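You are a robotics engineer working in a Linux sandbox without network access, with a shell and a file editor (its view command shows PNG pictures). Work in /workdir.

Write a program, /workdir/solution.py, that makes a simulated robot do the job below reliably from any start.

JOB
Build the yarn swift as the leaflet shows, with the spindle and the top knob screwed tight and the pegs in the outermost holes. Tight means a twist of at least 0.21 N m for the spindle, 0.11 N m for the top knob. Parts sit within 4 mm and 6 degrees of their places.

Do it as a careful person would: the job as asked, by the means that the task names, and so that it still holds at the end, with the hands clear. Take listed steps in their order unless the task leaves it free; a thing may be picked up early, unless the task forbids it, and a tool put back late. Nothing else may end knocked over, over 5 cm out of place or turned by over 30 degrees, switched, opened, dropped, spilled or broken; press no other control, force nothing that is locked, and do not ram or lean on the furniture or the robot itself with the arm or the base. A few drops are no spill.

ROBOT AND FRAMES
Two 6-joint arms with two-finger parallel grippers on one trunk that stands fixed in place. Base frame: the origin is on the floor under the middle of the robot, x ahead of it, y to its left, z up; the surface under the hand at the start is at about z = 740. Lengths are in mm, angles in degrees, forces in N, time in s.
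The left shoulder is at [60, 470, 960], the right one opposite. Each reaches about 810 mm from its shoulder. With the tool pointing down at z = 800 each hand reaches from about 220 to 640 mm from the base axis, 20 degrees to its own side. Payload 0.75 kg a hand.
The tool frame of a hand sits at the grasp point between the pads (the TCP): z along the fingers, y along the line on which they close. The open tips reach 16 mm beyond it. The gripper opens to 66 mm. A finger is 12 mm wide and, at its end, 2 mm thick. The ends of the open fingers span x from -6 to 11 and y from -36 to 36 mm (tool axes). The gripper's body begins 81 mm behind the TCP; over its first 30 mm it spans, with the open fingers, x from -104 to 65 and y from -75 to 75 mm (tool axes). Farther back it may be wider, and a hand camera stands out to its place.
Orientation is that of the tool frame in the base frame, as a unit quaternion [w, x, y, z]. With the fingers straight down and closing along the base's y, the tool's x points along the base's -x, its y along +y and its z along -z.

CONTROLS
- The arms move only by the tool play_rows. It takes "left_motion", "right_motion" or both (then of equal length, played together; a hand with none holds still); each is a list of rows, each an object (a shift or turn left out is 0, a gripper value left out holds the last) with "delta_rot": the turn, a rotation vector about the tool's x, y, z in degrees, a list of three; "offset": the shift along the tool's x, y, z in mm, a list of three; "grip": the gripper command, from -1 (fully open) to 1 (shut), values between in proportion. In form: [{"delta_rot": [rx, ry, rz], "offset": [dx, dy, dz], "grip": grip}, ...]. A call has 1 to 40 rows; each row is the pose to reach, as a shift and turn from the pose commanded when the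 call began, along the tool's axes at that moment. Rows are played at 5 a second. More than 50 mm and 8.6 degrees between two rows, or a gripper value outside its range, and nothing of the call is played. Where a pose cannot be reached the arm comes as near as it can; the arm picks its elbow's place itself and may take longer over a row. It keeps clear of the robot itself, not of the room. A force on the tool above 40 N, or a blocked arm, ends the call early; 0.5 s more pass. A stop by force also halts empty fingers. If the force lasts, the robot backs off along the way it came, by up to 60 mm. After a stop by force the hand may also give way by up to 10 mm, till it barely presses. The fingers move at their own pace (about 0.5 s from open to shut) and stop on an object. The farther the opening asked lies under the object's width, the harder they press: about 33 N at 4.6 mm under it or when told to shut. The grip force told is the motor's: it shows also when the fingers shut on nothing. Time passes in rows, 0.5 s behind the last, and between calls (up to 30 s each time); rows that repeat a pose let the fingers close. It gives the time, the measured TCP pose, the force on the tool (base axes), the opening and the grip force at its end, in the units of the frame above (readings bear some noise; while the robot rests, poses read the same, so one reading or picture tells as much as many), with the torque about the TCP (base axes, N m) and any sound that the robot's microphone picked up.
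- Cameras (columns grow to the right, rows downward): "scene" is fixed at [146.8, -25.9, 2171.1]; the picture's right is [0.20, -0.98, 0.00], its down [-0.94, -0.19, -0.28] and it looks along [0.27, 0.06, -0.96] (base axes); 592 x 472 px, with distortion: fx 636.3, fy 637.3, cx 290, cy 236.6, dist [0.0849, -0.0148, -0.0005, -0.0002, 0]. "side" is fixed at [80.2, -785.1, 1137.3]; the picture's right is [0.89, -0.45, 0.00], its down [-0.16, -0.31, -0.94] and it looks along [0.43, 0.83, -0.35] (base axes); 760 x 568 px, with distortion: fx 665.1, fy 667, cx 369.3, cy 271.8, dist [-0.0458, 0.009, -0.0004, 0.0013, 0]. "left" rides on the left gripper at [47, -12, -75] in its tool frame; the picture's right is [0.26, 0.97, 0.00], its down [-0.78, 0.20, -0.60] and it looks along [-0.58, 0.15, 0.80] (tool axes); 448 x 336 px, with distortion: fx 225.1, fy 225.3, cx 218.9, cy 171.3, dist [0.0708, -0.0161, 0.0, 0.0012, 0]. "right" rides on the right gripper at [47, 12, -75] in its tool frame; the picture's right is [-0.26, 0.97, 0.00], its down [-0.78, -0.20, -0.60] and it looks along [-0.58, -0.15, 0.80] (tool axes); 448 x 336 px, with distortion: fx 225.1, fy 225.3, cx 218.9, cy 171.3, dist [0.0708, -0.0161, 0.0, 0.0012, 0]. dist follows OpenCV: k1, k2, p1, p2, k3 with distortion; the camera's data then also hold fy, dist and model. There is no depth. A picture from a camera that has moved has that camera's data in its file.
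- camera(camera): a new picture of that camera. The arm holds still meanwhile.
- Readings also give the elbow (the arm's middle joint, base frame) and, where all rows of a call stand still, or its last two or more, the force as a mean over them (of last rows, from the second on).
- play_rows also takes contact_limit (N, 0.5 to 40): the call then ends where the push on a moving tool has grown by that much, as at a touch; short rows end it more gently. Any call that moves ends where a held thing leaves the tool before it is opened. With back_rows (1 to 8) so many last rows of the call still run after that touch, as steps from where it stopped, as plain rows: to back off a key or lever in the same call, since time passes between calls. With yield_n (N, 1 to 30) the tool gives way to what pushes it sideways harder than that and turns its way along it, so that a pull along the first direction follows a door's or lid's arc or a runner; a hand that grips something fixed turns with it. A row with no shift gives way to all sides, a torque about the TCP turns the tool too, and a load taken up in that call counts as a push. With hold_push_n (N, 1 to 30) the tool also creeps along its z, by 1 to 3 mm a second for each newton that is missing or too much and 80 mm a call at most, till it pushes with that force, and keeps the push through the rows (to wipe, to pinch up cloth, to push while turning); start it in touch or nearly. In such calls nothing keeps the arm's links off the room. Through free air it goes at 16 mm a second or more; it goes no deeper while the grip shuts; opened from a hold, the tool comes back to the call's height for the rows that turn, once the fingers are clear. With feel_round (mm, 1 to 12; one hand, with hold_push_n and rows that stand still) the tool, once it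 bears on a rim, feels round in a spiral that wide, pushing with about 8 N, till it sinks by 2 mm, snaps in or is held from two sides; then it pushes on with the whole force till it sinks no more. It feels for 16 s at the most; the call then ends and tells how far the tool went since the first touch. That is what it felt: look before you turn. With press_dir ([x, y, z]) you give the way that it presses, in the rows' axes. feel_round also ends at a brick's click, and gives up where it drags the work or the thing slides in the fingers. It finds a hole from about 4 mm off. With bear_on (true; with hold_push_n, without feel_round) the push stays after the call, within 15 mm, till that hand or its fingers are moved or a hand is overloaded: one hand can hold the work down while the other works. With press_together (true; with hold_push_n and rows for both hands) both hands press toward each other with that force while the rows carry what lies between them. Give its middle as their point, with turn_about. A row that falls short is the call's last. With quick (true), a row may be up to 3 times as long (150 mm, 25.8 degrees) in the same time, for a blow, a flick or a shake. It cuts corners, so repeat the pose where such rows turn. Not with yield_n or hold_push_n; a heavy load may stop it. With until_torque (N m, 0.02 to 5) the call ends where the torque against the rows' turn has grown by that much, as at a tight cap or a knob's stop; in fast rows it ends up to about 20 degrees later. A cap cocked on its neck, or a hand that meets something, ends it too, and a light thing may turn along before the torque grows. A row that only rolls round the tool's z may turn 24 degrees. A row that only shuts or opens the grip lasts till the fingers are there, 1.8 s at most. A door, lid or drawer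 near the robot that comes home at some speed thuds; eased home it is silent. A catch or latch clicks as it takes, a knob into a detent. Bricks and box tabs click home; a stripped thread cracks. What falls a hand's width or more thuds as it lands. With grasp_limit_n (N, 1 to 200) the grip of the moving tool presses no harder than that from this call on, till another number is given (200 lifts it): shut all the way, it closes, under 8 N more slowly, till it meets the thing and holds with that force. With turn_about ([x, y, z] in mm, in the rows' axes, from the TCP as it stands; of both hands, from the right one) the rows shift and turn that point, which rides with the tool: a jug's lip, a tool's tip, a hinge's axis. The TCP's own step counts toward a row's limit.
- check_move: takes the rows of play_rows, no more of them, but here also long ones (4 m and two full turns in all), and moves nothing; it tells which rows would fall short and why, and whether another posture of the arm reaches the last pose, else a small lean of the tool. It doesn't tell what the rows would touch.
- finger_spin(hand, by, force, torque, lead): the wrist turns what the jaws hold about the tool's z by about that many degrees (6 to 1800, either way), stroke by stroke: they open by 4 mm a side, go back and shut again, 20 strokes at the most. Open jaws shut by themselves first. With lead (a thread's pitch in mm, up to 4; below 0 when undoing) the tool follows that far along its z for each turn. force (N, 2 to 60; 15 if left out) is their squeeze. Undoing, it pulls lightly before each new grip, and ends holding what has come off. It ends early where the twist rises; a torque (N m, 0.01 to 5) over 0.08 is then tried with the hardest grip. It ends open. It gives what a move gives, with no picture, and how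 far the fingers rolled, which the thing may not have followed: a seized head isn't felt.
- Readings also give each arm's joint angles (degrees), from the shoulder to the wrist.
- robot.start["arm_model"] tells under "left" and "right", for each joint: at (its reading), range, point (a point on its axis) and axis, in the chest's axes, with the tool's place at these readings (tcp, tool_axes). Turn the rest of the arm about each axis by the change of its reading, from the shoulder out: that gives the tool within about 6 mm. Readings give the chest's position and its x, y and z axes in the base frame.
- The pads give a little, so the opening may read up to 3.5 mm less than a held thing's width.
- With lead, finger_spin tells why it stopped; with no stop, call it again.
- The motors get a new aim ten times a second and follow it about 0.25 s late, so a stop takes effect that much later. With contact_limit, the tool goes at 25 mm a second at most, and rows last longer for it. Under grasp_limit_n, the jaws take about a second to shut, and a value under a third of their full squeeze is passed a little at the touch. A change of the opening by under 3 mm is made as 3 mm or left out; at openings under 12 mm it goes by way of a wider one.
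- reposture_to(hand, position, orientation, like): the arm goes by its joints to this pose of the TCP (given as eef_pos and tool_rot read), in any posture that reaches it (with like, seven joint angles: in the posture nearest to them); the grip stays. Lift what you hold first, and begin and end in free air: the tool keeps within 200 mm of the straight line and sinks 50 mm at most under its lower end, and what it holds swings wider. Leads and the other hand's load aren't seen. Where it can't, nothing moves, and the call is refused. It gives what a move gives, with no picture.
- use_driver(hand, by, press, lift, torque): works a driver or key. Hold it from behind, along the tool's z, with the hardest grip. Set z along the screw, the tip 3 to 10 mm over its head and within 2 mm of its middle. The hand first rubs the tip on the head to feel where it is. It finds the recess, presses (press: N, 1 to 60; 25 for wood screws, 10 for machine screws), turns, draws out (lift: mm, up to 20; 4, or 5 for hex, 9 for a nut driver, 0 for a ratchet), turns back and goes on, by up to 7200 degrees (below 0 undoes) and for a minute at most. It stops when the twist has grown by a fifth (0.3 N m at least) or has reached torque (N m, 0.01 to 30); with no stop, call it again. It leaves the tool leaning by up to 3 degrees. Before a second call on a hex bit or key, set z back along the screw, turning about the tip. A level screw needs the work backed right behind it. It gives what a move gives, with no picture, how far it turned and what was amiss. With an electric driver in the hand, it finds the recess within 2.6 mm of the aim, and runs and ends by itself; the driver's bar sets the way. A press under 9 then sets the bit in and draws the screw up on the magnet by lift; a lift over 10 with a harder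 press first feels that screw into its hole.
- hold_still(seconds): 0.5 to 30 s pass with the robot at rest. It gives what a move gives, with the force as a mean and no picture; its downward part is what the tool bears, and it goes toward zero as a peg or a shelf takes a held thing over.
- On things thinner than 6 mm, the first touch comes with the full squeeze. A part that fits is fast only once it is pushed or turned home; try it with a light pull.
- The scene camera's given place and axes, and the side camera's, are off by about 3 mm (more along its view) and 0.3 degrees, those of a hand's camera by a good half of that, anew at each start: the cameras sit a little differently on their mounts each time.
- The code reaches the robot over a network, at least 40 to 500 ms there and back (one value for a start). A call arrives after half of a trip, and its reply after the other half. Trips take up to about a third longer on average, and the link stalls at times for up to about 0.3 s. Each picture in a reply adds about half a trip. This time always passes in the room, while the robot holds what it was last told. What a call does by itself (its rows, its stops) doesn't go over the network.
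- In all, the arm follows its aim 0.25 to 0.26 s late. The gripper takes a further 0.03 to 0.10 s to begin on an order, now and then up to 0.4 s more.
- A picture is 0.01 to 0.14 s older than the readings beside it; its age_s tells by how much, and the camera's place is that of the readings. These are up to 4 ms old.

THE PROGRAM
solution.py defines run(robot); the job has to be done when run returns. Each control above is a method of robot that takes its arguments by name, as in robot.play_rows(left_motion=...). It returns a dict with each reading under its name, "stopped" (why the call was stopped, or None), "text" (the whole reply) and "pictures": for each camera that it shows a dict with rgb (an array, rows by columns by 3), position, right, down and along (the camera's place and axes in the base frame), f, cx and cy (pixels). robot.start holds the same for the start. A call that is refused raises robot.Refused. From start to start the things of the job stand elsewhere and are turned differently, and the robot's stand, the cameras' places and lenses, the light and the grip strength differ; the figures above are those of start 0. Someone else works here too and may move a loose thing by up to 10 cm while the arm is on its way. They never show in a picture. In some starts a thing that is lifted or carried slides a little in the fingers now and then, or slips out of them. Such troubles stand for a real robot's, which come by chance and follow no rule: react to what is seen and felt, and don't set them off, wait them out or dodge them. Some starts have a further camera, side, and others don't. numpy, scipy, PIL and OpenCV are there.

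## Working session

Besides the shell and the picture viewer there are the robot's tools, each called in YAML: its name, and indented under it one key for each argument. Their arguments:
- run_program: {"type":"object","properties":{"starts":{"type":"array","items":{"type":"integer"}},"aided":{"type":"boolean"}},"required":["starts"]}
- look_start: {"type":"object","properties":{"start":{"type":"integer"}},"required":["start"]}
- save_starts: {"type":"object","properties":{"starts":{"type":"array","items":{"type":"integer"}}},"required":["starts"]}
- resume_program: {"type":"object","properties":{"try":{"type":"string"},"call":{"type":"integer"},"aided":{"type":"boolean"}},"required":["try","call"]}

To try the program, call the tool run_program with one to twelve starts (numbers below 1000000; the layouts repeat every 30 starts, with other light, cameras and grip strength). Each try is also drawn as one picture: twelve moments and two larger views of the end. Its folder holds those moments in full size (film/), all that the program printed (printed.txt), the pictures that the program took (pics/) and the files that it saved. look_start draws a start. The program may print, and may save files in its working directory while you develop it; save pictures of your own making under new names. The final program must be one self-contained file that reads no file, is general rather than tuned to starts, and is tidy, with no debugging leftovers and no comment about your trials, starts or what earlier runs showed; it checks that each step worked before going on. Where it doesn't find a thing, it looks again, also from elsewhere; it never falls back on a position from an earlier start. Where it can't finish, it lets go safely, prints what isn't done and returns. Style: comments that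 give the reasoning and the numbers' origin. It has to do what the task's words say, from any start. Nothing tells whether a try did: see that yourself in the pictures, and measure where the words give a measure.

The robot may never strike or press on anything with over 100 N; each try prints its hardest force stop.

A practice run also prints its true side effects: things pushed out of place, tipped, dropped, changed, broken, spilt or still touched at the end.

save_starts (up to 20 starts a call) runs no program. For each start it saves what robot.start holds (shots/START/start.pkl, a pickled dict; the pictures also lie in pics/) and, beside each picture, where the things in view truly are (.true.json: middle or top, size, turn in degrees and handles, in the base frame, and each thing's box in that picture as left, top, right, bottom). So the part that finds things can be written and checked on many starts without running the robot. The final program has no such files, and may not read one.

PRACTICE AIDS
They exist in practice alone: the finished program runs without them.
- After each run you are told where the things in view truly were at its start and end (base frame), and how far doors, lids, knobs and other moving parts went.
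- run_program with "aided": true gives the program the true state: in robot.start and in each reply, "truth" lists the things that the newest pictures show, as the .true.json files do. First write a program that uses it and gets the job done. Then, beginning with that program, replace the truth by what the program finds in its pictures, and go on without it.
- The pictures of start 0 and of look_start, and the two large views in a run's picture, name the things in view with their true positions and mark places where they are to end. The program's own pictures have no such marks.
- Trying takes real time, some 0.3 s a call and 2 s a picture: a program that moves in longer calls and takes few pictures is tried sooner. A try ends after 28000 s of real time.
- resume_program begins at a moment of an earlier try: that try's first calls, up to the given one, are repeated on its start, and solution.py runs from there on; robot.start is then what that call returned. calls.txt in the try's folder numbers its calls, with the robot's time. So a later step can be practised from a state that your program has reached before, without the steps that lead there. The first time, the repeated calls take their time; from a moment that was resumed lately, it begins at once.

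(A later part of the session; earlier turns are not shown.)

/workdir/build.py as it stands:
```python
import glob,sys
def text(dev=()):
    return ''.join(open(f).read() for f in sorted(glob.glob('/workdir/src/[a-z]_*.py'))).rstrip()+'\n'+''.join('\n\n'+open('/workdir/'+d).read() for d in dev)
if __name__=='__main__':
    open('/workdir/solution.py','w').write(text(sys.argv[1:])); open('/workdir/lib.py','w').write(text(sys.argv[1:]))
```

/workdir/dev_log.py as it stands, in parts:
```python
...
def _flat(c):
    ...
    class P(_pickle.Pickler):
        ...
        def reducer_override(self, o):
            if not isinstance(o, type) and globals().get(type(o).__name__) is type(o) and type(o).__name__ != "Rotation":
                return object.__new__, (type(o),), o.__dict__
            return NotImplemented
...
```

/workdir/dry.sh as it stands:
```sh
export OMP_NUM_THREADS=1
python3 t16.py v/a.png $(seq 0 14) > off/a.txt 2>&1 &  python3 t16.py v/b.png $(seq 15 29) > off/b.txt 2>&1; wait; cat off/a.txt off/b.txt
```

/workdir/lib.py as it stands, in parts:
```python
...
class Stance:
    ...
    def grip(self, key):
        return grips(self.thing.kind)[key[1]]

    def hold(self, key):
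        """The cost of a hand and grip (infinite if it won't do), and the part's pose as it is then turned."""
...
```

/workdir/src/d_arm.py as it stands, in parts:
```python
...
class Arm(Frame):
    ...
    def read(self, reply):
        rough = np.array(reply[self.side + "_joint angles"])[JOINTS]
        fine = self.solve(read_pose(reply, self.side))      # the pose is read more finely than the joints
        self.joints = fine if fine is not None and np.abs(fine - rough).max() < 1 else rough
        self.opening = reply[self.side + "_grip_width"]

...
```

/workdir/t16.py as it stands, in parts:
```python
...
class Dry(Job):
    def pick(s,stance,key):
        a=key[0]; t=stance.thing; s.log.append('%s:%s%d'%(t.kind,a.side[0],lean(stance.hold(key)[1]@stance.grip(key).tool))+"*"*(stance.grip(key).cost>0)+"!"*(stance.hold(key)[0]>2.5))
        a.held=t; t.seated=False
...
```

```bash
cd /workdir && cat src/j_job.py; cat t15.py; cat t17.py; cat replay.py
```

```text
# ---------------------------------------------------------------- the job

# For each part: what it goes on, the height of its seat there, and how far above that it first touches.
# The spindle and the knob come to rest on the start of their threads.
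SEATS = {"foot bar": ("base bar", 0, 12), "spindle": ("base bar", 11.5, 12), "spacer": ("base bar", 46, 65),
         "dark arm": ("base bar", 74, 37), "light arm": ("dark arm", 0, 28), "knob": ("base bar", 107.7, 3.3)}
WASHER_SEATS = (("base bar", 66, 45), ("base bar", 92, 19))
PEG_DEPTH = 16
# For each thread: the height at which it is home, the twist to be read (N m; the job's 0.21 and 0.11 plus
# 0.12 for the reading's scatter and friction) and the push that keeps the swift from turning along (N).
THREADS = {"spindle": (5.3, 0.33, 14), "knob": (101, 0.23, 7)}
# The floor that the cross needs, with 12 mm to spare, and room for the hand round the spindle.
BASE_FLOOR = [box((-137, 137), (-34, 34), (0, 60), TABLE, False)]
SITE_FLOOR = BASE_FLOOR + [box((-34, 34), (-137, 137), (0, 60), TABLE, False), cylinder(170, 0, 60, TABLE, 0, False)]
SWEEP = [cylinder(404, 70, 96, TABLE, 0, False), cylinder(384, 70, 200, TABLE, 0, False)]    # of the arms and pegs


class Job(Fitter):
    """The leaflet's steps, and what is done when one goes wrong."""
    surveyed = sorted_out = False

    def loose(self):
        return [t for t in self.known() if not t.parent and not t.seated and t.kind in BITES]

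    def site_cost(self, place, fixed):
        """How well the hands reach a swift at a place, and how freely its arms turn there."""
        spare = [np.minimum(q - JOINT_LOW, JOINT_HIGH - q)[:5].min() if q is not None else 0 for arm in self.arms
                 for q in [arm.solve(tool_pose(place + UP * z, heading(place - arm.shoulder))) for z in (40, 170)]]
        spare = np.reshape(spare, (2, 2)).min(1).max()
        if spare < 8:
            return np.inf
        room = Bodies([(solid, pose(place)) for solid in SWEEP]).gap(fixed, 40)
        # A hand reaches 570 mm from its shoulder pointing down, and farther the more it leans.
        lean = min(max(norm((self.part["peg block"].place - arm.shoulder)[:2]),
                       norm((place - arm.shoulder)[:2]) - PEG_HOLES[-1], 570) - 570 for arm in self.arms)
        return max(0, 1 - spare / 25) + 3 * (1 - room / 40) ** 2 + (lean / 70) ** 2 if room > 8 else np.inf

    def choose_site(self):
        """The pose of the base bar at which the swift is best reached and the fewest parts are in its way."""
        loose = self.loose()
        fixed = self.standing(loose)
        places = np.array([(x, y, TABLE_Z) for x in np.arange(self.low[0], self.high[0], 10)
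                           for y in np.arange(self.low[1], self.high[1], 10)])
        bodies = Bodies(fixed)
        cost = np.array([self.site_cost(place, bodies) for place in places])
        places, cost = places[cost < np.inf], cost[cost < np.inf]
        floor, floors = Floor(self, fixed), {t: Floor(self, t.items(), 300) for t in loose if t is not self.base}
        best = (np.inf, None)
        for yaw in range(0, 180 if len(places) else 0, 10):
            outlines = [footprint([(solid, spin(yaw))]) for solid in SITE_FLOOR]
            whole = np.vstack(outlines + [outlines[-1] * share for share in (0.3, 0.65)])
            room = floor.room(places, whole)
            total = cost + np.where(room > 5, np.maximum(0, 1 - room / 30), np.inf)
            for thing, own in floors.items():
                room = own.room(places, outlines[0] if thing.kind == "foot bar" else whole)
                # Moving a part aside costs more the larger it is; a tight fit costs a little.
                total += (0.8 + thing.reach / 100) * np.where(room < 12, 1, 0.3 * np.maximum(0, 1 - room / 40))
            best = min(best, (total.min(), pose(places[total.argmin()]) @ spin(yaw)), key=first)
        if best[0] == np.inf:
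            raise Trouble("there is no room for the swift")
        LOG("site", best[0], best[1][:3, 3], heading(best[1][:, 0]))
        return best[1]

    def hemmed_in(self, thing, site):
        """Whether the finished swift, however its arms are turned, would keep the hands from a part."""
        column = [(cylinder(32, 0, 126, TABLE, 0, False), site)]
        for turn in range(0, 90, 15) if thing in (self.washers[1], self.part["knob"]) else (None,):
            arms = [item for kind, k in (("dark arm", 0), ("light arm", 90)) if turn is not None
                    for item in self.part[kind].items(raised(site, 74) @ spin(turn + k))]
            if Stance(self, thing, thing.pose, besides=column + arms).ease() < 2:
                return False
        return True

    def clear(self, site, floor, but):
        """Move aside the parts that lie on some of the site's floor, or that the swift would hem in."""
        self.reserved = [(solid, site) for solid in SITE_FLOOR]
        needed, sweep = Bodies([(solid, site) for solid in floor]), [(SWEEP[0], site)]
        for thing in self.loose():
            in_the_way = Bodies(thing.items()).gap(needed, 7) < 7
            if thing is not but and (in_the_way or (thing.reach < 30 and self.hemmed_in(thing, site))):
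                start, goal = self.resting_stance(thing), self.goal(thing, raised(site, 130), 0)
                late = thing in (self.washers[1], self.part["knob"])
                stance = (late and self.relay(start, goal, 4 + start.ease(), sweep) or self.relay(start, goal)
                          or self.relay(start, start))
                if stance:
                    self.shift(start, stance)
                elif in_the_way:
                    raise Trouble("there is no room to put the %s aside" % thing.kind)

    def goal(self, thing, at, entry):
        # The knob is given its first turn as it is held, so the hand has to stand straight over it.
        return Stance(self, thing, at, entry + 28, True, 1 if thing.kind == "knob" else MOST_LEAN)

    def lay_base(self):
        site = self.choose_site()
        self.washers.sort(key=lambda washer: norm(washer.place - site[:3, 3]))     # the nearer one is used first
        self.clear(site, BASE_FLOOR, self.base)
        self.reserved = []
        self.set_down(*self.fetch(Stance(self, self.base, site)))
        self.base.seated = True

    def seats(self, thing):
        """The seats that a part may take: what each is on, its pose there and the height of the first touch."""
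        if thing.kind == "peg":
            holes = [(bar, pose([side * PEG_HOLES[-1], 0, 18 - PEG_DEPTH]), PEG_DEPTH)
                     for bar in self.upper_cross() for side in (-1, 1)]
            return [hole for hole in holes if all(norm(peg.place - (hole[0].pose @ hole[1])[:3, 3]) > 20
                                                  for peg in self.pegs if peg.seated)]
        carrier, height, entry = SEATS.get(thing.kind) or WASHER_SEATS[self.washers.index(thing)]
        turns = range(0, 180, 15) if thing is self.dark else (90 * (thing.kind in BARS),)
        return [(self.part[carrier], raised(spin(turn), height), entry) for turn in turns]

    def best_seat(self, thing, limit):
        """The cost of the seat to which a part is most easily brought, its stance, carrier and entry."""
        start, best = self.resting_stance(thing), (limit, None, None, None)
        # A part that lies under one of the swift's arms can't be lifted.
        overhead = Bodies([item for bar in self.upper_cross() if bar is not thing for item in bar.items()])
        room = Bodies(thing.items(raised(thing.pose, 74))).gap(overhead, 25) if self.dark.seated and not thing.parent else 25
        for carrier, seat, entry in self.seats(thing) if room > 8 else []:
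            goal = self.goal(thing, carrier.pose @ seat, entry)
            # Right over the base bar, the dark arm shows badly.
            price = 1 - room / 25 + (thing is self.dark and abs(seat[0, 0]) > 0.9)
            best = min(best, (price + start.effort(goal, best[0] - price), goal, carrier, entry), key=first)
        return best

    def present(self, thing):
        """Turn the swift's arms if that makes a part easier to take up or to put in."""
        state, options = self.dark.state, []
        for angle in sorted(range(-135, 136, 15), key=abs):
            price, least = bool(angle) + abs(angle) / 300, min(options, key=first, default=(np.inf,))[0]
            if price < least:
                self.dark.state = state @ spin(angle)
                options.append((price + self.best_seat(thing, least - price)[0], angle))
        self.dark.state = state
        cost, angle = min(options, key=first)
        LOG("present", thing.kind, cost, angle, options[0][0])
        if angle:
            self.swing(angle)

    def put_on(self, thing):
        if thing.kind == "foot bar":
            self.clear(self.base.pose, SITE_FLOOR, thing)
        self.reserved = [(solid, self.base.pose) for solid in SITE_FLOOR]
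        if self.dark.seated:
            self.present(thing)
        _, goal, carrier, entry = self.best_seat(thing, np.inf)
        if not goal:
            raise Trouble("no hand can take the %s to its place" % thing.kind)
        self.mount(goal, carrier, entry)

    def to_do(self):
        """The leaflet's steps that are not yet done, in its order: each part, and whether it only needs screwing."""
        part = self.part
        order = [self.base, part["foot bar"], part["spindle"], part["spacer"], self.washers[0],
                 self.dark, part["light arm"], self.washers[1], part["knob"], *self.pegs]
        return [(t, t.seated) for t in order if not t.seated or (t.kind in THREADS and not t.tight)]

    def advance(self):
        """Look the table over and do the first step that is not done."""
        if not self.surveyed:
            self.survey()
            self.surveyed = True
        self.review()
        for thing in self.things:
            if not thing.known and not thing.parent and thing.kind != "spindle block":
                self.seek(thing)
        if not self.sorted_out:
            self.tell_apart()
            self.sorted_out = True
        for thing, screwing in self.to_do()[:1]:
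            SAVE(self, "%s_%d" % (thing.kind.replace(" ", "") + "_screw" * screwing, _DEV["calls"]))  # DEV
            if screwing:
                self.screw(thing, *THREADS[thing.kind])
            elif thing is self.base:
                self.lay_base()
            else:
                self.put_on(thing)

    def let_go(self, arm):
        """Whatever the hand was at: put back what it holds, open it and draw it clear."""
        thing = arm.held
        if thing and not self.between_jaws(arm):
            arm.held = None
            self.lose(thing)
        if arm.held:
            self.draw_off(arm)
            parent, state = arm.origin
            self.set_down(arm, parent.pose @ state if parent else state, parent)
        elif not arm.parked:
            self.press(arm, 0)
            self.set_jaws(arm, min(FULL_OPENING, max(arm.opening + 8, 30)))
            if arm.place[2] < TABLE_Z + 220:
                self.glide(arm, backed(arm.pose, 50 if lean(arm.pose) > 5 else 90), 10)

    def recover(self):
        for arm in self.arms:
            for _ in range(3):
                try:
                    self.let_go(arm)
                    break
                except Trouble as trouble:
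                    LOG("RECOVER", trouble)
                    if not arm.held:
                        break

    def work(self):
        """Do the steps; one that goes wrong is begun again after a new look. Returns what stopped the work."""
        failures = collections.Counter()
        while self.to_do():
            step = self.to_do()[0]
            try:
                self.advance()
            except Trouble as trouble:
                LOG("TROUBLE", step[0].kind, trouble)
                self.recover()
                failures[step] += 1
                if failures[step] == 6:
                    return trouble
        return None


def run(robot):
    job = Job(robot)
    trouble = job.work()
    for arm in job.arms:
        with contextlib.suppress(Trouble):
            job.park(arm)
    if trouble:
        steps = ["%s the %s" % ("tighten" if screwing else "fit", thing.kind) for thing, screwing in job.to_do()]
        print("Stopped because %s. Not done: %s." % (trouble, ", ".join(steps)))
    else:
        print("The swift is built.")
"""Offline: survey from the start picture (arms not parked), keep the table, leaflets, clutter; parts from truth."""
from devtools import *
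import lib, os
lib._DEV['dir']='/workdir/off'; os.makedirs('off',exist_ok=True)
class R:
    Refused=RuntimeError
    def __init__(s,i): s.start=start(i)
def cell(i,cls=Table):
    c=cls(R(i)); view=View(c.robot.start['pictures']['scene'],c.cameras['scene'])
    c.measure_table(view)
    for k,T in sorted(truth(i),key=lambda a:a[0]=='peg'):
        if k=='peg': continue
        t=next((t for t in c.things if t.kind==k and not t.known),None)
        if t: c.put(t,T,1)
    c.find_leaflets(view); c.find_clutter(view)
    for a in c.arms:
        o=np.sign(a.shoulder[1]); a.joints=a.solve(tool_pose(a.shoulder+[210,o*170,110],o*39))
    return c,view
COL={TABLE:(150,150,150),DARK:(30,50,120),LIGHT:(130,200,230),WHITE:(255,255,255),BLACK:(0,0,0),BLUE:(200,80,30),BRASS:(0,160,200),STEEL:(200,200,200),HOLE:(0,0,0),ROBOT:(60,60,60)}
def px(p): return np.round(np.c_[(750-p[:,1])*.28,(1000-p[:,0])*.28]).astype(np.int32)
def draw(c,extra=(),label=''):
    im=np.full((260,420,3),90,np.uint8)
    cv2.fillConvexPoly(im,px(np.array([c.low,[c.low[0],c.high[1]],c.high,[c.high[0],c.low[1]]])),(110,150,110))
    for s,T in c.standing():
        cv2.fillConvexPoly(im,cv2.convexHull(px(apply(T,s.corners))),COL[s.material])
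    for s,T in extra:
        cv2.polylines(im,[cv2.convexHull(px(apply(T,s.corners)))],True,(0,0,255),1)
    for a in c.arms: cv2.circle(im,tuple(px(a.shoulder[None])[0]),int(570*.28),(0,255,255),1)
    cv2.putText(im,label,(3,14),0,.5,(0,255,255),1)
    return im
def sheet(ims,path,cols=4):
    while len(ims)%cols: ims.append(ims[0]*0)
    cv2.imwrite(path,np.vstack([np.hstack(ims[i:i+cols]) for i in range(0,len(ims),cols)]))
if __name__=='__main__':
    ims=[]
    for i in range(30):
        c,v=cell(i); ims.append(draw(c,label=str(i)+' '+' '.join(t.kind for t in c.things if not t.known)))
    sheet(ims[:16],'v/a.png'); sheet(ims[16:],'v/b.png')
from t16 import *
def why(st):
    out=[]
    for a in st.cell.arms:
        best=(-99,)
        for k in st.bounds:
            if k[0] is not a: continue
            G=st.grip(k); g=G.tool
            for T in st.copies:
                if lean(T@g)>=MOST_LEAN: continue
                qs=[a.solve(x) for x in (T@g,raised(T@g,st.rise),backed(T@g,60))]
                if any(q is None for q in qs): continue
                sp=np.minimum(qs-JOINT_LOW,JOINT_HIGH-qs).min(0)
                room=min(st.cell.room(a,q,G.opening,[],st.obstacles,12,False) for q in qs)
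                best=max(best,(round(float(min(sp.min(),room)),1),'j%d'%sp.argmin(),round(sp.min()),'room',round(room),'lean',round(lean(T@g))))
        out.append((a.side[0],round(norm((st.at[:3,3]-a.shoulder)[:2])),best))
    return out
for i in map(int,sys.argv[1:]):
    c=dry(i)
    try:
        while c.to_do(): c.advance()
    except Trouble as e:
        t=c.to_do()[0][0]; st=c.resting_stance(t)
        print(i,t.kind,t.centre[:2].round(),round(heading(t.pose[:,2] if t.kind=='spindle' else t.pose[:,0])),'start',round(st.link(st)[0],1),why(st))
"""Offline: feed a run's recorded replies to the current lib. usage: replay.py rundir"""
import sys,pickle,os,shutil,lib
def records(d):
    f=open(d+'/calls.pkl','rb'); out=[]
    while True:
        try: out.append(pickle.load(f))
        except EOFError: return out
class Replay:
    Refused=RuntimeError
    def __init__(s,d):
        r=records(d); s.start,s.calls,s.i=r[0],r[1:],0
    def __getattr__(s,name):
        def f(**kw):
            if s.i>=len(s.calls): raise SystemExit('end of record')
            n,k,r=s.calls[s.i]; s.i+=1; lib._DEV['calls']+=1; lib._DEV['n']=0; lib._DEV['clock']=r.get('clock',lib._DEV['clock'])
            if n!=name or k.get('camera')!=kw.get('camera'): raise SystemExit('diverged at %d: %s vs %s'%(s.i,n,name))
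            return r
        return f
if __name__=='__main__':
    shutil.rmtree('/workdir/off',ignore_errors=True); os.makedirs('/workdir/off'); lib._DEV['dir']='/workdir/off'
    lib.run(Replay(sys.argv[1]))
```

```bash
cd /workdir && python3 - <<'E'
s=open('t16.py').read()
s=s.replace('"*"*(stance.grip(key).cost>0)+"!"*(stance.hold(key)[0]>2.5)','"*"*bool(stance.grip(key).cost>0)+"!"*bool(stance.hold(key)[0]>2.5)')
open('t16.py','w').write(s)
E
python3 build.py dev_log.py; time bash dry.sh
```

```text
0 14s washer:l0>(495,275) base:l28*>(495,130) foot:l0 spindle:l33*!>(675,282) spindle:l49*! spacer:l12 washer:l0 dark:r0>(345,-160) dark:l24 swing-30 light:l0 washer:r12>(315,-25) washer:l0 knob:l0 peg:r24 swing-30 peg:r12 swing-90 peg:r12 swing-90 peg:r12 
1 16s spacer:l0>(510,285) knob:l24>(225,-60) base:l16*>(465,135) foot:l0 spindle:l12>(408,345) spindle:l45 spacer:l0 washer:l0 dark:r34 light:l0 washer:r0>(285,15) washer:l0 knob:l0 peg:r12 swing45 peg:r12 swing90 peg:r12 swing90 peg:r12 
2 6s base:r0>(335,-40) base:l0>(460,210) spacer:l0>(575,365) foot:l0 spindle:l52! spacer:l0 washer:l0 dark:r0>(365,5) dark:l0 FAIL no hand can take the light arm to its place
3 12s base:l0>(440,195) foot:l0 spindle:l49*! spacer:l12 washer:l12 dark:r0>(330,-95) dark:l12 swing75 light:l0 washer:r24>(390,-5) washer:l0 knob:l0 peg:r12 swing-75 peg:r12 swing-90 peg:r12 swing-90 peg:r12 
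4 8s knob:l24>(605,455) base:l24>(445,60) foot:l0 spindle:l56! spacer:l0 washer:l12 dark:r12 light:l0 washer:r24 knob:l0 peg:r0 swing-60 peg:r0 swing-90 peg:r0 swing-90 peg:r0 
5 10s washer:l12>(625,485) washer:l0>(520,365) spacer:l0>(595,365) knob:l0>(415,575) base:l0>(460,225) foot:l0 spindle:l52 spacer:l0 washer:l0 dark:l0 swing60 light:l0 washer:l0 knob:l0 peg:r24 swing-45 peg:r24 swing-90 peg:r23 peg:l34 
6 11s washer:l0>(480,250) base:l24>(450,115) foot:l0 spindle:l43* spacer:l12 washer:l0 dark:r24 light:l0 washer:r12>(285,-5) washer:l0 knob:l0 peg:r0 swing75 peg:r0 swing90 peg:r0 swing90 peg:r0 
7 11s washer:l24>(600,340) base:l0>(400,125) light:l0>(630,565) foot:l0 spindle:l0>(450,408) spindle:l52 spacer:l0 washer:l0 dark:l0 light:l0 washer:l0 swing15 knob:l0 peg:r0 swing60 peg:r0 swing90 peg:r0 swing90 peg:r0 
8 13s base:l0>(455,285) foot:l0 spindle:l5*>(355,543) spindle:l45 spacer:l0 washer:l12 dark:r0>(430,-20) dark:l12 swing-45 light:l0 swing-30 washer:l24 knob:l0 peg:l0 peg:l12 peg:l24 peg:l24 
9 16s washer:l0>(320,120) base:l0>(415,240) foot:l0 spindle:l0>(515,428) spindle:l52 spacer:l0 washer:l0 dark:r16*>(290,-30) dark:l0 swing-45 light:l16*>(335,15) light:l0 swing-90 washer:r34>(320,120) washer:l0 swing-15 knob:l12>(560,375) knob:l0 peg:r24 swing45 peg:r24 swing90 peg:r24 swing90 peg:r24 
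10 4s knob:l0>(510,380) base:l0>(405,105) washer:l0>(315,200) foot:l0 spindle:l33 spacer:l0 washer:l0 dark:r16*>(390,-85) dark:l24 FAIL no hand can take the light arm to its place
11 11s base:r24>(465,70) foot:l0 spindle:l12>(616,315) spindle:l45 spacer:r34 washer:r34 dark:r24 light:l0 washer:l12 swing-30 knob:l0 peg:r0 swing-45 peg:r0 swing-90 peg:r0 swing-90 peg:r0 
12 13s base:r24>(620,-485) foot:l0>(390,-20) foot:r0 spindle:l0>(506,85) spindle:r52 spacer:l12>(345,-35) spacer:r0 washer:r0 dark:r0 light:l0>(375,-35) light:r0 swing-15 washer:r24 knob:l12>(345,-20) knob:r0 peg:r0 peg:r0 swing45 peg:r0 swing90 peg:r0 
13 10s base:l0>(450,80) foot:l0 spindle:l43* spacer:l0 washer:r34 dark:r24 light:l0 swing-45 washer:l24 swing-15 knob:l24>(570,245) knob:l0 peg:r12 peg:r12 swing-105 peg:r0 swing-90 peg:r0 
14 9s base:l12>(420,60) foot:l12 spindle:l33 spacer:l0 washer:r24 dark:r12 light:l0 washer:r24 knob:l24>(330,295) knob:l0 peg:r0 swing45 peg:r0 swing90 peg:r0 swing90 peg:r0 
15 12s spindle:l0>(645,271) knob:l34>(630,440) base:r37*>(470,120) foot:l0 spindle:l45 spacer:l0 washer:l34 dark:r34 light:l0 washer:r0>(270,35) washer:l0 knob:l0 peg:r0 swing-90 peg:r0 swing-90 peg:r0 swing-90 peg:r0 
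16 11s base:l12>(455,115) foot:l0 spindle:l49*! spacer:l24 washer:l0 dark:l24 swing-30 light:l0 washer:r34 knob:l0 peg:r12 swing-45 peg:r0 swing-90 peg:r0 swing-90 peg:r0 
17 9s base:l0>(415,125) foot:l0 spindle:l0>(545,306) spindle:l56! spacer:l0 washer:r0>(335,-20) washer:l0 dark:r16*>(440,-50) dark:l12 light:l16*>(455,415) light:l0 washer:l0 knob:l0 peg:r0 peg:l24 swing-60 peg:r0 swing-90 peg:r0 
18 11s base:r12>(360,-70) base:l0>(480,205) spacer:l12>(585,305) foot:l0 spindle:l52 spacer:l0 washer:l12 dark:l0 light:l0 swing-30 washer:l12 swing-30 knob:l0 peg:l34 swing45 peg:r24 swing90 peg:r24 swing90 peg:r24 
19 11s base:r12>(460,35) base:l0>(445,110) washer:l24>(565,245) foot:l0 spindle:l37 spacer:l0 washer:l0 dark:r24 light:l0 washer:r34 knob:l0 peg:r0 swing75 peg:r0 swing90 peg:r0 swing90 peg:r0 
20 12s washer:l0>(405,60) spacer:l45!>(630,435) base:l12>(500,215) foot:l0 spindle:l33 spacer:l0 washer:l0 dark:r0>(315,-15) dark:l0 swing-30 light:l0 washer:r24>(315,15) washer:l0 knob:l0 peg:l12 peg:l24 swing30 peg:r24 swing-90 peg:r24 
21 14s spindle:l0>(616,309) base:l12>(475,120) foot:l0 spindle:l52 spacer:l0 washer:l0 dark:r0>(425,-65) dark:l12 light:l0 washer:r0>(260,-20) washer:l0 swing-30 knob:l0 peg:r12 peg:r24 swing-135 peg:r0 swing-60 peg:r12 
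22 5s base:l34>(510,135) foot:l0 FAIL no hand can take the spindle to its place
23 8s base:l12>(415,70) foot:l0 spindle:l49* spacer:l0 washer:r24 dark:r16*>(245,-40) dark:l0 swing-30 light:l0 washer:l0 knob:l0 peg:r0 peg:r0 swing-90 peg:r0 swing-90 peg:r0 
24 10s spacer:l12>(385,250) base:l0>(515,145) foot:l0 spindle:l45! spacer:l0 washer:l0 dark:l24 light:l0 FAIL no hand can take the washer to its place
25 11s spacer:l0>(395,230) base:l0>(420,90) foot:l0 spindle:l34 spacer:l0 washer:l12 dark:r16*>(275,-100) dark:l0 swing-30 light:l16*>(500,320) light:l0 washer:l24 knob:l0 peg:r12 peg:r12 swing-105 peg:r0 swing-90 peg:r0 
26 10s knob:l12>(570,395) base:l0>(450,105) foot:l0 spindle:l56 spacer:l12 washer:r34 dark:r24 light:l0 swing-15 washer:r0>(270,20) washer:l0 knob:l0 peg:r0 swing60 peg:r0 swing90 peg:r0 swing90 peg:r0 
27 15s spacer:l0>(565,345) base:l0>(470,245) foot:l0 spindle:l0>(370,428) spindle:l52 spacer:l0 washer:l12 dark:l12 swing-15 light:l0 washer:r24>(415,45) washer:l0 swing-45 knob:l0 peg:l34 swing60 peg:r24 swing90 peg:r24 swing90 peg:r24 
28 13s spindle:l0>(374,361) spacer:l0>(495,365) base:r19*>(465,-25) base:l12>(480,180) foot:l0 spindle:l34 spacer:l0 washer:l12 dark:r0>(345,-25) dark:l0 light:l0 washer:l0 knob:l0 peg:r24 swing-60 peg:r12 swing-90 peg:r12 swing-90 peg:r12 
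29 14s washer:l12>(310,40) spacer:l0>(565,355) base:l19*>(445,125) foot:l0 spindle:l37 spacer:l0 washer:l0 dark:r0>(310,-95) dark:l12 swing75 light:l0 washer:r0>(265,-65) washer:l0 knob:r24>(265,-50) knob:l0 peg:r0 swing-60 peg:r0 swing-90 peg:r0 swing-90 peg:r0 
real	2m47.074s
user	5m30.426s
sys	0m0.677s
```

run_program:
  starts: [6,14]

```text
start 6: the program ran to its end; ended at 144 s after 59 calls; force stops 0; side effects: none; picture: runs/026_start6/film.png
truly, at the start (base frame, mm): swift base bar middle [568.0, 96.0, 752.0], turned -96.0 degrees; swift foot bar middle [383.0, 363.0, 752.0], turned -84.0 degrees; spacer middle [229.0, 379.0, 750.0], turned 30.0 degrees; thick washer middle [496.0, -75.0, 744.0], turned 164.0 degrees; swift arm middle [265.0, -143.0, 749.0], turned 95.0 degrees; swift arm middle [297.0, 312.0, 749.0], turned -92.0 degrees; thick washer middle [406.0, 92.0, 744.0], turned 77.0 degrees; yarn peg middle [411.0, -124.0, 807.0], turned -102.0 degrees; yarn peg middle [401.0, -171.0, 807.0], turned -102.0 degrees; yarn peg middle [392.0, -217.0, 807.0], turned -102.0 degrees; yarn peg middle [382.0, -264.0, 807.0], turned -102.0 degrees; spindle middle [564.0, 322.0, 755.0], turned -69.0 degrees; top knob middle [468.0, 377.0, 752.0], turned 153.0 degrees; peg block middle [396.0, -194.0, 755.0], turned -102.0 degrees; spindle block middle [468.0, 490.0, 754.0], turned -90.0 degrees; leaflet middle [759.0, 101.0, 873.0], turned -80.0 degrees
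truly, at the end (base frame, mm): swift base bar middle [453.0, 114.0, 752.0], turned 30.0 degrees; swift foot bar middle [383.0, 363.0, 752.0], turned -84.0 degrees; spacer middle [229.0, 379.0, 750.0], turned 30.0 degrees; thick washer middle [496.0, -75.0, 744.0], turned 164.0 degrees; swift arm middle [265.0, -143.0, 749.0], turned 95.0 degrees; swift arm middle [297.0, 312.0, 749.0], turned -92.0 degrees; thick washer middle [481.0, 249.0, 744.0], turned 92.0 degrees; yarn peg middle [411.0, -124.0, 807.0], turned -102.0 degrees; yarn peg middle [401.0, -171.0, 807.0], turned -102.0 degrees; yarn peg middle [392.0, -217.0, 807.0], turned -102.0 degrees; yarn peg middle [382.0, -264.0, 807.0], turned -102.0 degrees; spindle middle [564.0, 322.0, 755.0], turned -69.0 degrees; top knob middle [468.0, 377.0, 752.0], turned 153.0 degrees; cork brake ring middle [328.0, -580.0, 744.0], turned -90.0 degrees; yarn guide post middle [458.0, -590.0, 808.0], turned -90.0 degrees; cork brake ring middle [358.0, -500.0, 744.0], turned -90.0 degrees
  ~~~~^^^^^^^^^^^^^^^^^^^^^^^^^^^^^^^^^^^^^^^^^^^^^^^^^^^^^^^^^^^^^^^^^^^^^^^^^^^^^^^^^^^^
  File "solution.py", line 2096, in SAVE
    _pickle.dump(_flat(c), open(_DEV["dir"] + "/state_%s.pkl" % name, "wb"))
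                 ~~~~~^^^
  File "solution.py", line 2114, in _flat
    P(f).dump((_DEV["calls"], c.__dict__))
    ~~~~~~~~~^^^^^^^^^^^^^^^^^^^^^^^^^^^^^
  File "solution.py", line 2111, in reducer_override
    return object.__new__, (type(o),), o.__dict__
                                       ^^^^^^^^^^
AttributeError: 'Grip' object has no attribute '__dict__'. Did you mean: '__dir__'?

start 14: the program ran to its end; ended at 125 s after 45 calls; force stops 0; side effects: none; picture: runs/026_start14/film.png
truly, at the start (base frame, mm): swift base bar middle [447.0, 10.0, 752.0], turned 81.0 degrees; swift foot bar middle [362.0, 363.0, 752.0], turned 93.0 degrees; spacer middle [544.0, 177.0, 750.0], turned -22.0 degrees; thick washer middle [368.0, -287.0, 744.0], turned 44.0 degrees; swift arm middle [271.0, -216.0, 749.0], turned -88.0 degrees; swift arm middle [270.0, 250.0, 749.0], turned -97.0 degrees; thick washer middle [532.0, -76.0, 744.0], turned 16.0 degrees; yarn peg middle [550.0, -234.0, 807.0], turned -120.0 degrees; yarn peg middle [526.0, -275.0, 807.0], turned -120.0 degrees; yarn peg middle [502.0, -317.0, 807.0], turned -120.0 degrees; yarn peg middle [478.0, -358.0, 807.0], turned -120.0 degrees; spindle middle [454.0, 194.0, 755.0], turned -7.0 degrees; top knob middle [555.0, 340.0, 752.0], turned -82.0 degrees; peg block middle [514.0, -296.0, 755.0], turned -120.0 degrees
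truly, at the end (base frame, mm): swift base bar middle [418.0, 59.0, 752.0], turned -150.0 degrees; swift foot bar middle [362.0, 363.0, 752.0], turned 93.0 degrees; spacer middle [544.0, 177.0, 750.0], turned -22.0 degrees; thick washer middle [368.0, -287.0, 744.0], turned 44.0 degrees; swift arm middle [271.0, -216.0, 749.0], turned -88.0 degrees; swift arm middle [270.0, 250.0, 749.0], turned -97.0 degrees; thick washer middle [532.0, -76.0, 744.0], turned 16.0 degrees; yarn peg middle [550.0, -234.0, 807.0], turned -120.0 degrees; yarn peg middle [526.0, -275.0, 807.0], turned -120.0 degrees; yarn peg middle [502.0, -317.0, 807.0], turned -120.0 degrees; yarn peg middle [478.0, -358.0, 807.0], turned -120.0 degrees; spindle middle [454.0, 194.0, 755.0], turned -7.0 degrees; top knob middle [555.0, 340.0, 752.0], turned -82.0 degrees; cork brake ring middle [328.0, -680.0, 744.0], turned -90.0 degrees; cork brake ring middle [358.0, -600.0, 744.0], turned -90.0 degrees; yarn guide post middle [458.0, -690.0, 808.0], turned -90.0 degrees
  ~~~~^^^^^^^^^^^^^^^^^^^^^^^^^^^^^^^^^^^^^^^^^^^^^^^^^^^^^^^^^^^^^^^^^^^^^^^^^^^^^^^^^^^^
  File "solution.py", line 2096, in SAVE
    _pickle.dump(_flat(c), open(_DEV["dir"] + "/state_%s.pkl" % name, "wb"))
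                 ~~~~~^^^
  File "solution.py", line 2114, in _flat
    P(f).dump((_DEV["calls"], c.__dict__))
    ~~~~~~~~~^^^^^^^^^^^^^^^^^^^^^^^^^^^^^
  File "solution.py", line 2111, in reducer_override
    return object.__new__, (type(o),), o.__dict__
                                       ^^^^^^^^^^
AttributeError: 'Grip' object has no attribute '__dict__'. Did you mean: '__dir__'?
```

```bash
cd /workdir && python3 - <<'E'
s=open('dev_log.py').read()
s=s.replace('''            if not isinstance(o, type) and globals().get''','''            if isinstance(o, Grip):
                return Grip, tuple(o)
            if not isinstance(o, type) and globals().get''')
open('dev_log.py','w').write(s)
E
python3 build.py dev_log.py; cat runs/026_start6/log.txt | cut -c1-220
```

```text
[3 9] find peg block True [(0.73, 0.89, array([ 396., -192.]))]
[3 9] find spindle block True [(0.96, 0.92, array([469., 491.]))]
[3 9] find light arm True [(0.69, 0.82, array([298., 313.]))]
[3 9] find dark arm True [(0.75, 0.74, array([ 266., -141.]))]
[3 9] find foot bar True [(0.73, 0.79, array([384., 365.]))]
[3 9] find base bar True [(0.93, 0.61, array([573.,  96.])), (0.63, 0.24, array([578., 159.])), (0.62, 0.36, array([569.,  32.]))]
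[3 9] find spindle True [(0.56, 0.42, array([551., 375.])), (0.43, 0.22, array([ 535., -391.])), (0.41, 0.2, array([ 583., -424.]))]
[3 9] find washer True [(0.71, 1.0, array([495., -74.]))]
[3 9] find washer True [(0.67, 1.0, array([406.,  93.]))]
[3 9] find spacer True [(0.63, 0.94, array([469., 380.])), (0.6, 0.78, array([229., 381.]))]
[3 9] find knob True [(0.58, 0.68, array([232., 379.])), (0.44, 0.49, array([502., 487.])), (0.42, 0.66, array([ 437., -129.]))]
[5 19] calibrate right 0 297 329 [ 0.55  0.26  0.01 -0.66  0.65  0.34  0.42  0.9   0.1 ]
[7 23] calibrate right 0 341 387 [ 0.63  0.25 -0.03 -0.84  0.85  0.4   0.73  0.66  0.29]
[9 28] calibrate right 0 277 302 [-0.01  0.03  0.01 -0.68  1.1  -0.36  0.54  1.81  0.11]
[11 35] calibrate right 0 317 329 [-0.11 -0.04  0.04 -0.47  1.14 -0.47  0.74  1.77 -0.11]
[14 46] calibrate left 0 364 399 [ 0.08 -0.27  0.15 -1.35 -0.48  1.58 -1.33  0.62 -0.48]
[16 50] calibrate left 0 333 356 [ 0.64 -0.15  0.08 -1.77 -0.59  2.26 -1.83  0.92 -0.22]
[18 56] calibrate left 0 280 311 [ 0.67 -0.25  0.12 -1.77 -0.23  2.26 -0.89  0.18 -0.53]
[20 63] calibrate left 0 292 340 [ 0.65 -0.21  0.08 -1.72 -0.14  2.21 -0.63  0.17 -0.81]
[22 70] review [('base bar', 34, 57), ('spindle', 17, 33)]
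[24 75] explain [('spacer', 13, 38, '')]
[24 75] explain [('knob', 29, 41, '')]
[24 75] tell apart [0, np.float64(0.7120978625399728)]
[24 75] SAVED basebar_24 after call 24
[24 75] site 1.28 [450. 115. 740.] 30.0
[24 75] shift washer left 0.0 (32, 45, 0.0, False) [480. 250. 740.]
[26 81] explain [('washer', 33, 36, '')]
[26 81] sight washer [0.17 0.19 0.  ]
[28 83] explain [('washer', 46, 52, '')]
[28 83] sight washer [0.08 0.2  0.  ]
[30 87] shut washer 30.8 32
[32 89] explain [('washer', 38, 53, '')]
[32 89] in hand [-0.02  0.19  0.04] [ 0.01 -2.89 -0.  ]
[34 92] explain [('washer', 41, 53, '')]
[34 92] in hand [-0.2   0.01  0.26] [-0.09 -1.53  0.03]
[37 97] down [ 0.24 -0.82  0.61]
[40 101] explain [('washer', 39, 41, '')]
[40 101] sight washer [ 0.29 -0.77  0.  ]
[40 101] fetch base bar 2.01 ('left', 23.993913109313752, (44, 57, 0.0, False))
[42 108] explain [('base bar', 123, 128, '')]
[42 108] sight base bar [-0.73  0.32  0.  ]
[44 110] explain [('base bar', 131, 152, '')]
[44 110] sight base bar [ 0.02 -0.71 -0.  ]
[46 114] shut base bar 43.4 44
[48 116] explain [('base bar', 107, 151, '')]
[48 116] in hand [ 0.14 -0.14 -0.87] [ 0.44 -0.73  0.42]
[51 128] explain [('base bar', 121, 131, '')]
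[51 128] in hand [2.6  0.09 4.95] [-0.16  6.81 -0.34]
[54 133] down [ 1.72 -1.46  0.82]
[57 137] explain [('base bar', 124, 126, '')]
[57 137] sight base bar [ 2.05 -1.23 -0.  ]
[59 144] review [('spindle', 16, 33)]
[59 144] Traceback (most recent call last):
  File "solution.py", line 2137, in run
    _run(robot if type(robot).__name__ == "Replay" else Recorder(robot))
    ~~~~^^^^^^^^^^^^^^^^^^^^^^^^^^^^^^^^^^^^^^^^^^^^^^^^^^^^^^^^^^^^^^^^
  File "solution.py", line 2039, in run
    trouble = job.work()
  File "solution.py", line 2027, in work
    self.advance()
    ~~~~~~~~~~~~^^
  File "solution.py", line 1986, in advance
    SAVE(self, "%s_%d" % (thing.kind.replace(" ", "") + "_screw" * screwing, _DEV["calls"]))  # DEV
    ~~~~^^^^^^^^^^^^^^^^^^^^^^^^^^^^^^^^^^^^^^^^^^^^^^^^^^^^^^^^^^^^^^^^^^^^^^^^^^^^^^^^^^^^
  File "solution.py", line 2096, in SAVE
    _pickle.dump(_flat(c), open(_DEV["dir"] + "/state_%s.pkl" % name, "wb"))
                 ~~~~~^^^
  File "solution.py", line 2114, in _flat
    P(f).dump((_DEV["calls"], c.__dict__))
    ~~~~~~~~~^^^^^^^^^^^^^^^^^^^^^^^^^^^^^
  File "solution.py", line 2111, in reducer_override
    return object.__new__, (type(o),), o.__dict__
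                                       ^^^^^^^^^^
AttributeError: 'Grip' object has no attribute '__dict__'. Did you mean: '__dir__'?

[59 144] cpu 13.34
```

run_program:
  starts: [6,14]

```text
start 6: the program ran to its end; ended at 355 s after 162 calls; force stops 0; side effects: none; picture: runs/027_start6/film.png
truly, at the start (base frame, mm): swift base bar middle [568.0, 96.0, 752.0], turned -96.0 degrees; swift foot bar middle [383.0, 363.0, 752.0], turned -84.0 degrees; spacer middle [229.0, 379.0, 750.0], turned 30.0 degrees; thick washer middle [496.0, -75.0, 744.0], turned 164.0 degrees; swift arm middle [265.0, -143.0, 749.0], turned 95.0 degrees; swift arm middle [297.0, 312.0, 749.0], turned -92.0 degrees; thick washer middle [406.0, 92.0, 744.0], turned 77.0 degrees; yarn peg middle [411.0, -124.0, 807.0], turned -102.0 degrees; yarn peg middle [401.0, -171.0, 807.0], turned -102.0 degrees; yarn peg middle [392.0, -217.0, 807.0], turned -102.0 degrees; yarn peg middle [382.0, -264.0, 807.0], turned -102.0 degrees; spindle middle [564.0, 322.0, 755.0], turned -69.0 degrees; top knob middle [468.0, 377.0, 752.0], turned 153.0 degrees; peg block middle [396.0, -194.0, 755.0], turned -102.0 degrees; spindle block middle [468.0, 490.0, 754.0], turned -90.0 degrees; leaflet middle [759.0, 101.0, 873.0], turned -80.0 degrees
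truly, at the end (base frame, mm): swift base bar middle [452.0, 113.0, 752.0], turned 30.0 degrees; swift foot bar middle [452.0, 113.0, 752.0], turned -60.0 degrees; spacer middle [229.0, 379.0, 750.0], turned 30.0 degrees; thick washer middle [496.0, -75.0, 744.0], turned 164.0 degrees; swift arm middle [265.0, -143.0, 749.0], turned 95.0 degrees; swift arm middle [297.0, 312.0, 749.0], turned -92.0 degrees; thick washer middle [481.0, 247.0, 744.0], turned 92.0 degrees; yarn peg middle [411.0, -124.0, 807.0], turned -102.0 degrees; yarn peg middle [401.0, -171.0, 807.0], turned -102.0 degrees; yarn peg middle [392.0, -217.0, 807.0], turned -102.0 degrees; yarn peg middle [382.0, -264.0, 807.0], turned -102.0 degrees; spindle middle [538.0, 357.0, 754.0], turned 150.0 degrees; top knob middle [468.0, 377.0, 752.0], turned 153.0 degrees; cork brake ring middle [328.0, -580.0, 744.0], turned -90.0 degrees; yarn guide post middle [458.0, -590.0, 808.0], turned -90.0 degrees; cork brake ring middle [358.0, -500.0, 744.0], turned -90.0 degrees
Stopped because the spindle lies otherwise than was planned for. Not done: fit the spindle, fit the spacer, fit the washer, fit the dark arm, fit the light arm, fit the washer, fit the knob, fit the peg, fit the peg, fit the peg, fit the peg.

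start 14: the program ran to its end; ended at 323 s after 131 calls; force stops 0; side effects: none; picture: runs/027_start14/film.png
truly, at the start (base frame, mm): swift base bar middle [447.0, 10.0, 752.0], turned 81.0 degrees; swift foot bar middle [362.0, 363.0, 752.0], turned 93.0 degrees; spacer middle [544.0, 177.0, 750.0], turned -22.0 degrees; thick washer middle [368.0, -287.0, 744.0], turned 44.0 degrees; swift arm middle [271.0, -216.0, 749.0], turned -88.0 degrees; swift arm middle [270.0, 250.0, 749.0], turned -97.0 degrees; thick washer middle [532.0, -76.0, 744.0], turned 16.0 degrees; yarn peg middle [550.0, -234.0, 807.0], turned -120.0 degrees; yarn peg middle [526.0, -275.0, 807.0], turned -120.0 degrees; yarn peg middle [502.0, -317.0, 807.0], turned -120.0 degrees; yarn peg middle [478.0, -358.0, 807.0], turned -120.0 degrees; spindle middle [454.0, 194.0, 755.0], turned -7.0 degrees; top knob middle [555.0, 340.0, 752.0], turned -82.0 degrees; peg block middle [514.0, -296.0, 755.0], turned -120.0 degrees
truly, at the end (base frame, mm): swift base bar middle [419.0, 60.0, 752.0], turned -150.0 degrees; swift foot bar middle [419.0, 60.0, 752.0], turned -60.0 degrees; spacer middle [544.0, 177.0, 750.0], turned -22.0 degrees; thick washer middle [368.0, -287.0, 744.0], turned 44.0 degrees; swift arm middle [271.0, -216.0, 749.0], turned -88.0 degrees; swift arm middle [270.0, 250.0, 749.0], turned -97.0 degrees; thick washer middle [532.0, -76.0, 744.0], turned 16.0 degrees; yarn peg middle [550.0, -234.0, 807.0], turned -120.0 degrees; yarn peg middle [526.0, -275.0, 807.0], turned -120.0 degrees; yarn peg middle [502.0, -317.0, 807.0], turned -120.0 degrees; yarn peg middle [478.0, -358.0, 807.0], turned -120.0 degrees; spindle middle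 [458.0, 231.0, 754.0], turned 150.0 degrees; top knob middle [555.0, 340.0, 752.0], turned -82.0 degrees; cork brake ring middle [328.0, -680.0, 744.0], turned -90.0 degrees; cork brake ring middle [358.0, -600.0, 744.0], turned -90.0 degrees; yarn guide post middle [458.0, -690.0, 808.0], turned -90.0 degrees
Stopped because the spindle is not where it was. Not done: fit the spindle, fit the spacer, fit the washer, fit the dark arm, fit the light arm, fit the washer, fit the knob, fit the peg, fit the peg, fit the peg, fit the peg.
```

```bash
cd /workdir && sed -n '/SAVED footbar/,$p' runs/027_start6/log.txt | cut -c1-200; echo; sed -n '/SAVED spindle/,$p' runs/027_start14/log.txt | cut -c1-200 | head -70
```

```text
[61 145] SAVED footbar_61 after call 61
[61 145] fetch foot bar 0.35 ('left', 0.0006816044570143731, (44, 57, 0.0, False))
[63 150] explain [('foot bar', 148, 148, '')]
[63 150] sight foot bar [ 0.24 -0.5   0.  ]
[65 152] explain [('foot bar', 169, 169, '')]
[65 152] sight foot bar [0.03 0.01 0.  ]
[70 159] shut foot bar 43.4 44
[71 162] STOPPED play_rows stopped in row 5 (left hand): the held thing left the tool; the commanded pose is now the measured one
[71 162] TROUBLE foot bar a move was stopped: stopped in row 5 (left hand): the held thing left the tool; the commanded pose is now the measured one
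[76 170] review [('spindle', 17, 33)]
[76 170] find foot bar True [(0.73, 0.79, array([380., 362.]))]
[76 170] SAVED footbar_76 after call 76
[76 170] fetch foot bar 0.24 ('left', 2.018592468289171e-05, (44, 57, 0.0, False))
[78 176] explain [('foot bar', 149, 149, '')]
[78 176] sight foot bar [0.52 0.2  0.  ]
[80 178] explain [('foot bar', 171, 171, '')]
[80 178] sight foot bar [ 0.04  0.04 -0.  ]
[84 185] shut foot bar 43.4 44
[86 187] explain [('foot bar', 146, 148, '')]
[86 187] in hand [0.23 0.38 0.13] [ 0.15 -0.14 -0.59]
[88 194] explain [('foot bar', 145, 149, ''), ('base bar', 23, 23, '')]
[88 194] in hand [0.   0.   0.08] [-0.03  0.05 -0.01]
[89 196] lower 24 [ 0.61 -0.06 23.36]
[90 196] explain [('foot bar', 146, 149, ''), ('base bar', 28, 29, '')]
[90 196] in hand [ 0.01 -0.    0.04] [-0.03  0.01  0.  ]
[91 198] lower 19 [ 0.03 -0.42 18.16]
[92 199] lower 16 [-0.8   0.78 14.7 ]
[93 200] lower 13.7 [ 0.01  0.18 12.6 ]
[94 202] lower 6 [-0.28  0.52  5.68]
[95 203] lower 2 [-0.03  0.6   2.32]
[96 204] lower -3 [-0.4   0.95  0.33]
[100 209] explain [('base bar', 220, 226, ''), ('foot bar', 157, 157, '')]
[100 209] seated foot bar [-0.09  0.05  0.32] [ 0.03 -0.01 -0.2 ]
[102 215] review [('spindle', 15, 33)]
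[102 215] SAVED spindle_102 after call 102
[102 215] fetch spindle 7.5 ('left', 47.94558296473551, (7.7, 17.7, 0.8, False))
[102 215] shift spindle left 0.09 (29.5, 42.5, 0.0, False) [566.5 400.9 754.9]
[104 223] explain [('spindle', 68, 108, '')]
[104 223] explain [('spindle', 51, 93, '')]
[104 223] sight spindle [ 0.35 -0.03  0.02]
[106 225] explain [('spindle', 84, 123, '')]
[106 225] explain [('spindle', 59, 115, '')]
[106 225] sight spindle [ 0.04 -0.13  0.15]
[108 229] shut spindle 28.8 29.5
[110 231] explain [('spindle', 99, 122, '')]
[110 231] in hand [ 0.66  0.17 -0.41] [ 0.01 -0.17 -0.11]
[112 235] explain [('spindle', 87, 119, '')]
[112 235] in hand [-0.14 -0.06  0.34] [-0.03  0.18  0.13]
[115 240] down [0.6  0.47 0.16]
[118 244] explain [('spindle', 70, 110, '')]
[118 244] explain [('spindle', 51, 98, '')]
[118 244] sight spindle [-2.23  2.14  0.06]
[118 244] fetch spindle 4.51 ('left', 56.656654771717285, (29.5, 42.5, 0.0, False))
[121 256] explain [('spindle', 61, 87, '')]
[121 256] explain [('spindle', 40, 60, '')]
[121 256] sight spindle [ 0.09  0.3  -0.1 ]
[123 258] explain [('spindle', 48, 107, '')]
[123 258] explain [('spindle', 31, 64, '')]
[123 258] sight spindle [20.96 43.47 -0.12]
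[123 258] TROUBLE spindle the spindle lies otherwise than was planned for
[128 269] review [('spindle', 14, 35)]
[128 269] SAVED spindle_128 after call 128
[128 269] fetch spindle 5.15 ('left', 45.026521929622504, (29.5, 42.5, 0.0, False))
[130 276] explain [('spindle', 41, 99, '')]
[130 276] explain [('spindle', 46, 70, '')]
[130 276] sight spindle [-20.95 -44.56  -0.1 ]
[130 276] TROUBLE spindle the spindle lies otherwise than was planned for
[135 287] review []
[135 287] SAVED spindle_135 after call 135
[135 287] fetch spindle 4.53 ('left', 55.3682479935931, (29.5, 42.5, 0.0, False))
[137 293] explain [('spindle', 55, 79, '')]
[137 293] explain [('spindle', 39, 53, '')]
[137 293] sight spindle [23.87 42.5  -0.08]
[137 293] TROUBLE spindle the spindle lies otherwise than was planned for
[142 302] review [('spindle', 15, 34)]
[142 302] SAVED spindle_142 after call 142
[142 302] fetch spindle 5.42 ('left', 37.64051674330855, (29.5, 42.5, 0.0, False))
[144 310] explain [('spindle', 47, 95, '')]
[144 310] explain [('spindle', 53, 76, '')]
[144 310] sight spindle [-24.02 -42.34  -0.03]
[144 310] TROUBLE spindle the spindle lies otherwise than was planned for
[149 321] review [('spindle', 21, 35)]
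[149 321] SAVED spindle_149 after call 149
[149 321] fetch spindle 4.54 ('left', 55.090329254504894, (29.5, 42.5, 0.0, False))
[151 326] explain [('spindle', 56, 81, '')]
[151 326] explain [('spindle', 40, 54, '')]
[151 326] sight spindle [24.2  42.17 -0.05]
[151 326] TROUBLE spindle the spindle lies otherwise than was planned for
[156 337] review [('spindle', 15, 34)]
[156 337] SAVED spindle_156 after call 156
[156 337] fetch spindle 5.43 ('left', 37.62974759527086, (29.5, 42.5, 0.0, False))
[158 344] explain [('spindle', 48, 96, '')]
[158 344] explain [('spindle', 53, 77, '')]
[158 344] sight spindle [-24.23 -42.1    0.02]
[158 344] TROUBLE spindle the spindle lies otherwise than was planned for
[162 355] cpu 25.9

[73 175] SAVED spindle_73 after call 73
[73 175] fetch spindle 6.7 ('left', 40.77318390046179, (29.5, 39.5, 0.8, False))
[73 175] shift spindle left 0.01 (29.5, 42.5, 0.0, False) [438.5 184.1 754.9]
[75 182] explain [('spindle', 60, 102, '')]
[75 182] explain [('spindle', 42, 92, '')]
[75 182] sight spindle [ 0.5   0.59 -0.02]
[77 185] explain [('spindle', 74, 121, '')]
[77 185] explain [('spindle', 52, 112, '')]
[77 185] sight spindle [-0.31 -0.21  0.09]
[81 191] shut spindle 29.2 29.5
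[83 193] explain [('spindle', 83, 120, '')]
[83 193] in hand [-0.02  0.02 -0.08] [-0.03 -0.75  0.25]
[85 198] explain [('spindle', 97, 121, '')]
[85 198] in hand [ 0.35  0.06 -0.62] [-0.    0.18 -0.28]
[87 202] down [-1.36 -0.78  0.78]
[90 206] explain [('spindle', 71, 108, '')]
[90 206] explain [('spindle', 49, 102, '')]
[90 206] sight spindle [-3.99  1.38 -0.07]
[90 206] fetch spindle 4.45 ('left', 56.054855257382485, (29.5, 42.5, 0.0, False))
[92 216] explain [('spindle', 31, 88, '')]
[92 216] explain [('spindle', 21, 59, '')]
[92 216] TROUBLE spindle the spindle is not where it was
[97 227] review []
[97 227] SAVED spindle_97 after call 97
[97 227] fetch spindle 4.43 ('left', 56.054855257382485, (29.5, 42.5, 0.0, False))
[99 235] explain [('spindle', 28, 92, '')]
[99 235] explain [('spindle', 18, 63, '')]
[99 235] TROUBLE spindle the spindle is not where it was
[104 246] review []
[104 246] SAVED spindle_104 after call 104
[104 246] fetch spindle 4.43 ('left', 56.054855257382485, (29.5, 42.5, 0.0, False))
[106 254] explain [('spindle', 26, 90, '')]
[106 254] explain [('spindle', 19, 62, '')]
[106 254] TROUBLE spindle the spindle is not where it was
[111 266] review []
[111 266] SAVED spindle_111 after call 111
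[111 266] fetch spindle 4.43 ('left', 56.054855257382485, (29.5, 42.5, 0.0, False))
[113 273] explain [('spindle', 27, 91, '')]
[113 273] explain [('spindle', 18, 67, '')]
[113 273] TROUBLE spindle the spindle is not where it was
[118 285] review []
[118 285] SAVED spindle_118 after call 118
[118 285] fetch spindle 4.43 ('left', 56.054855257382485, (29.5, 42.5, 0.0, False))
[120 292] explain [('spindle', 32, 91, '')]
[120 292] explain [('spindle', 19, 61, '')]
[120 292] TROUBLE spindle the spindle is not where it was
[125 304] review []
[125 304] SAVED spindle_125 after call 125
[125 304] fetch spindle 4.43 ('left', 56.054855257382485, (29.5, 42.5, 0.0, False))
[127 311] explain [('spindle', 26, 92, '')]
[127 311] explain [('spindle', 19, 63, '')]
[127 311] TROUBLE spindle the spindle is not where it was
[131 323] cpu 25.07
```

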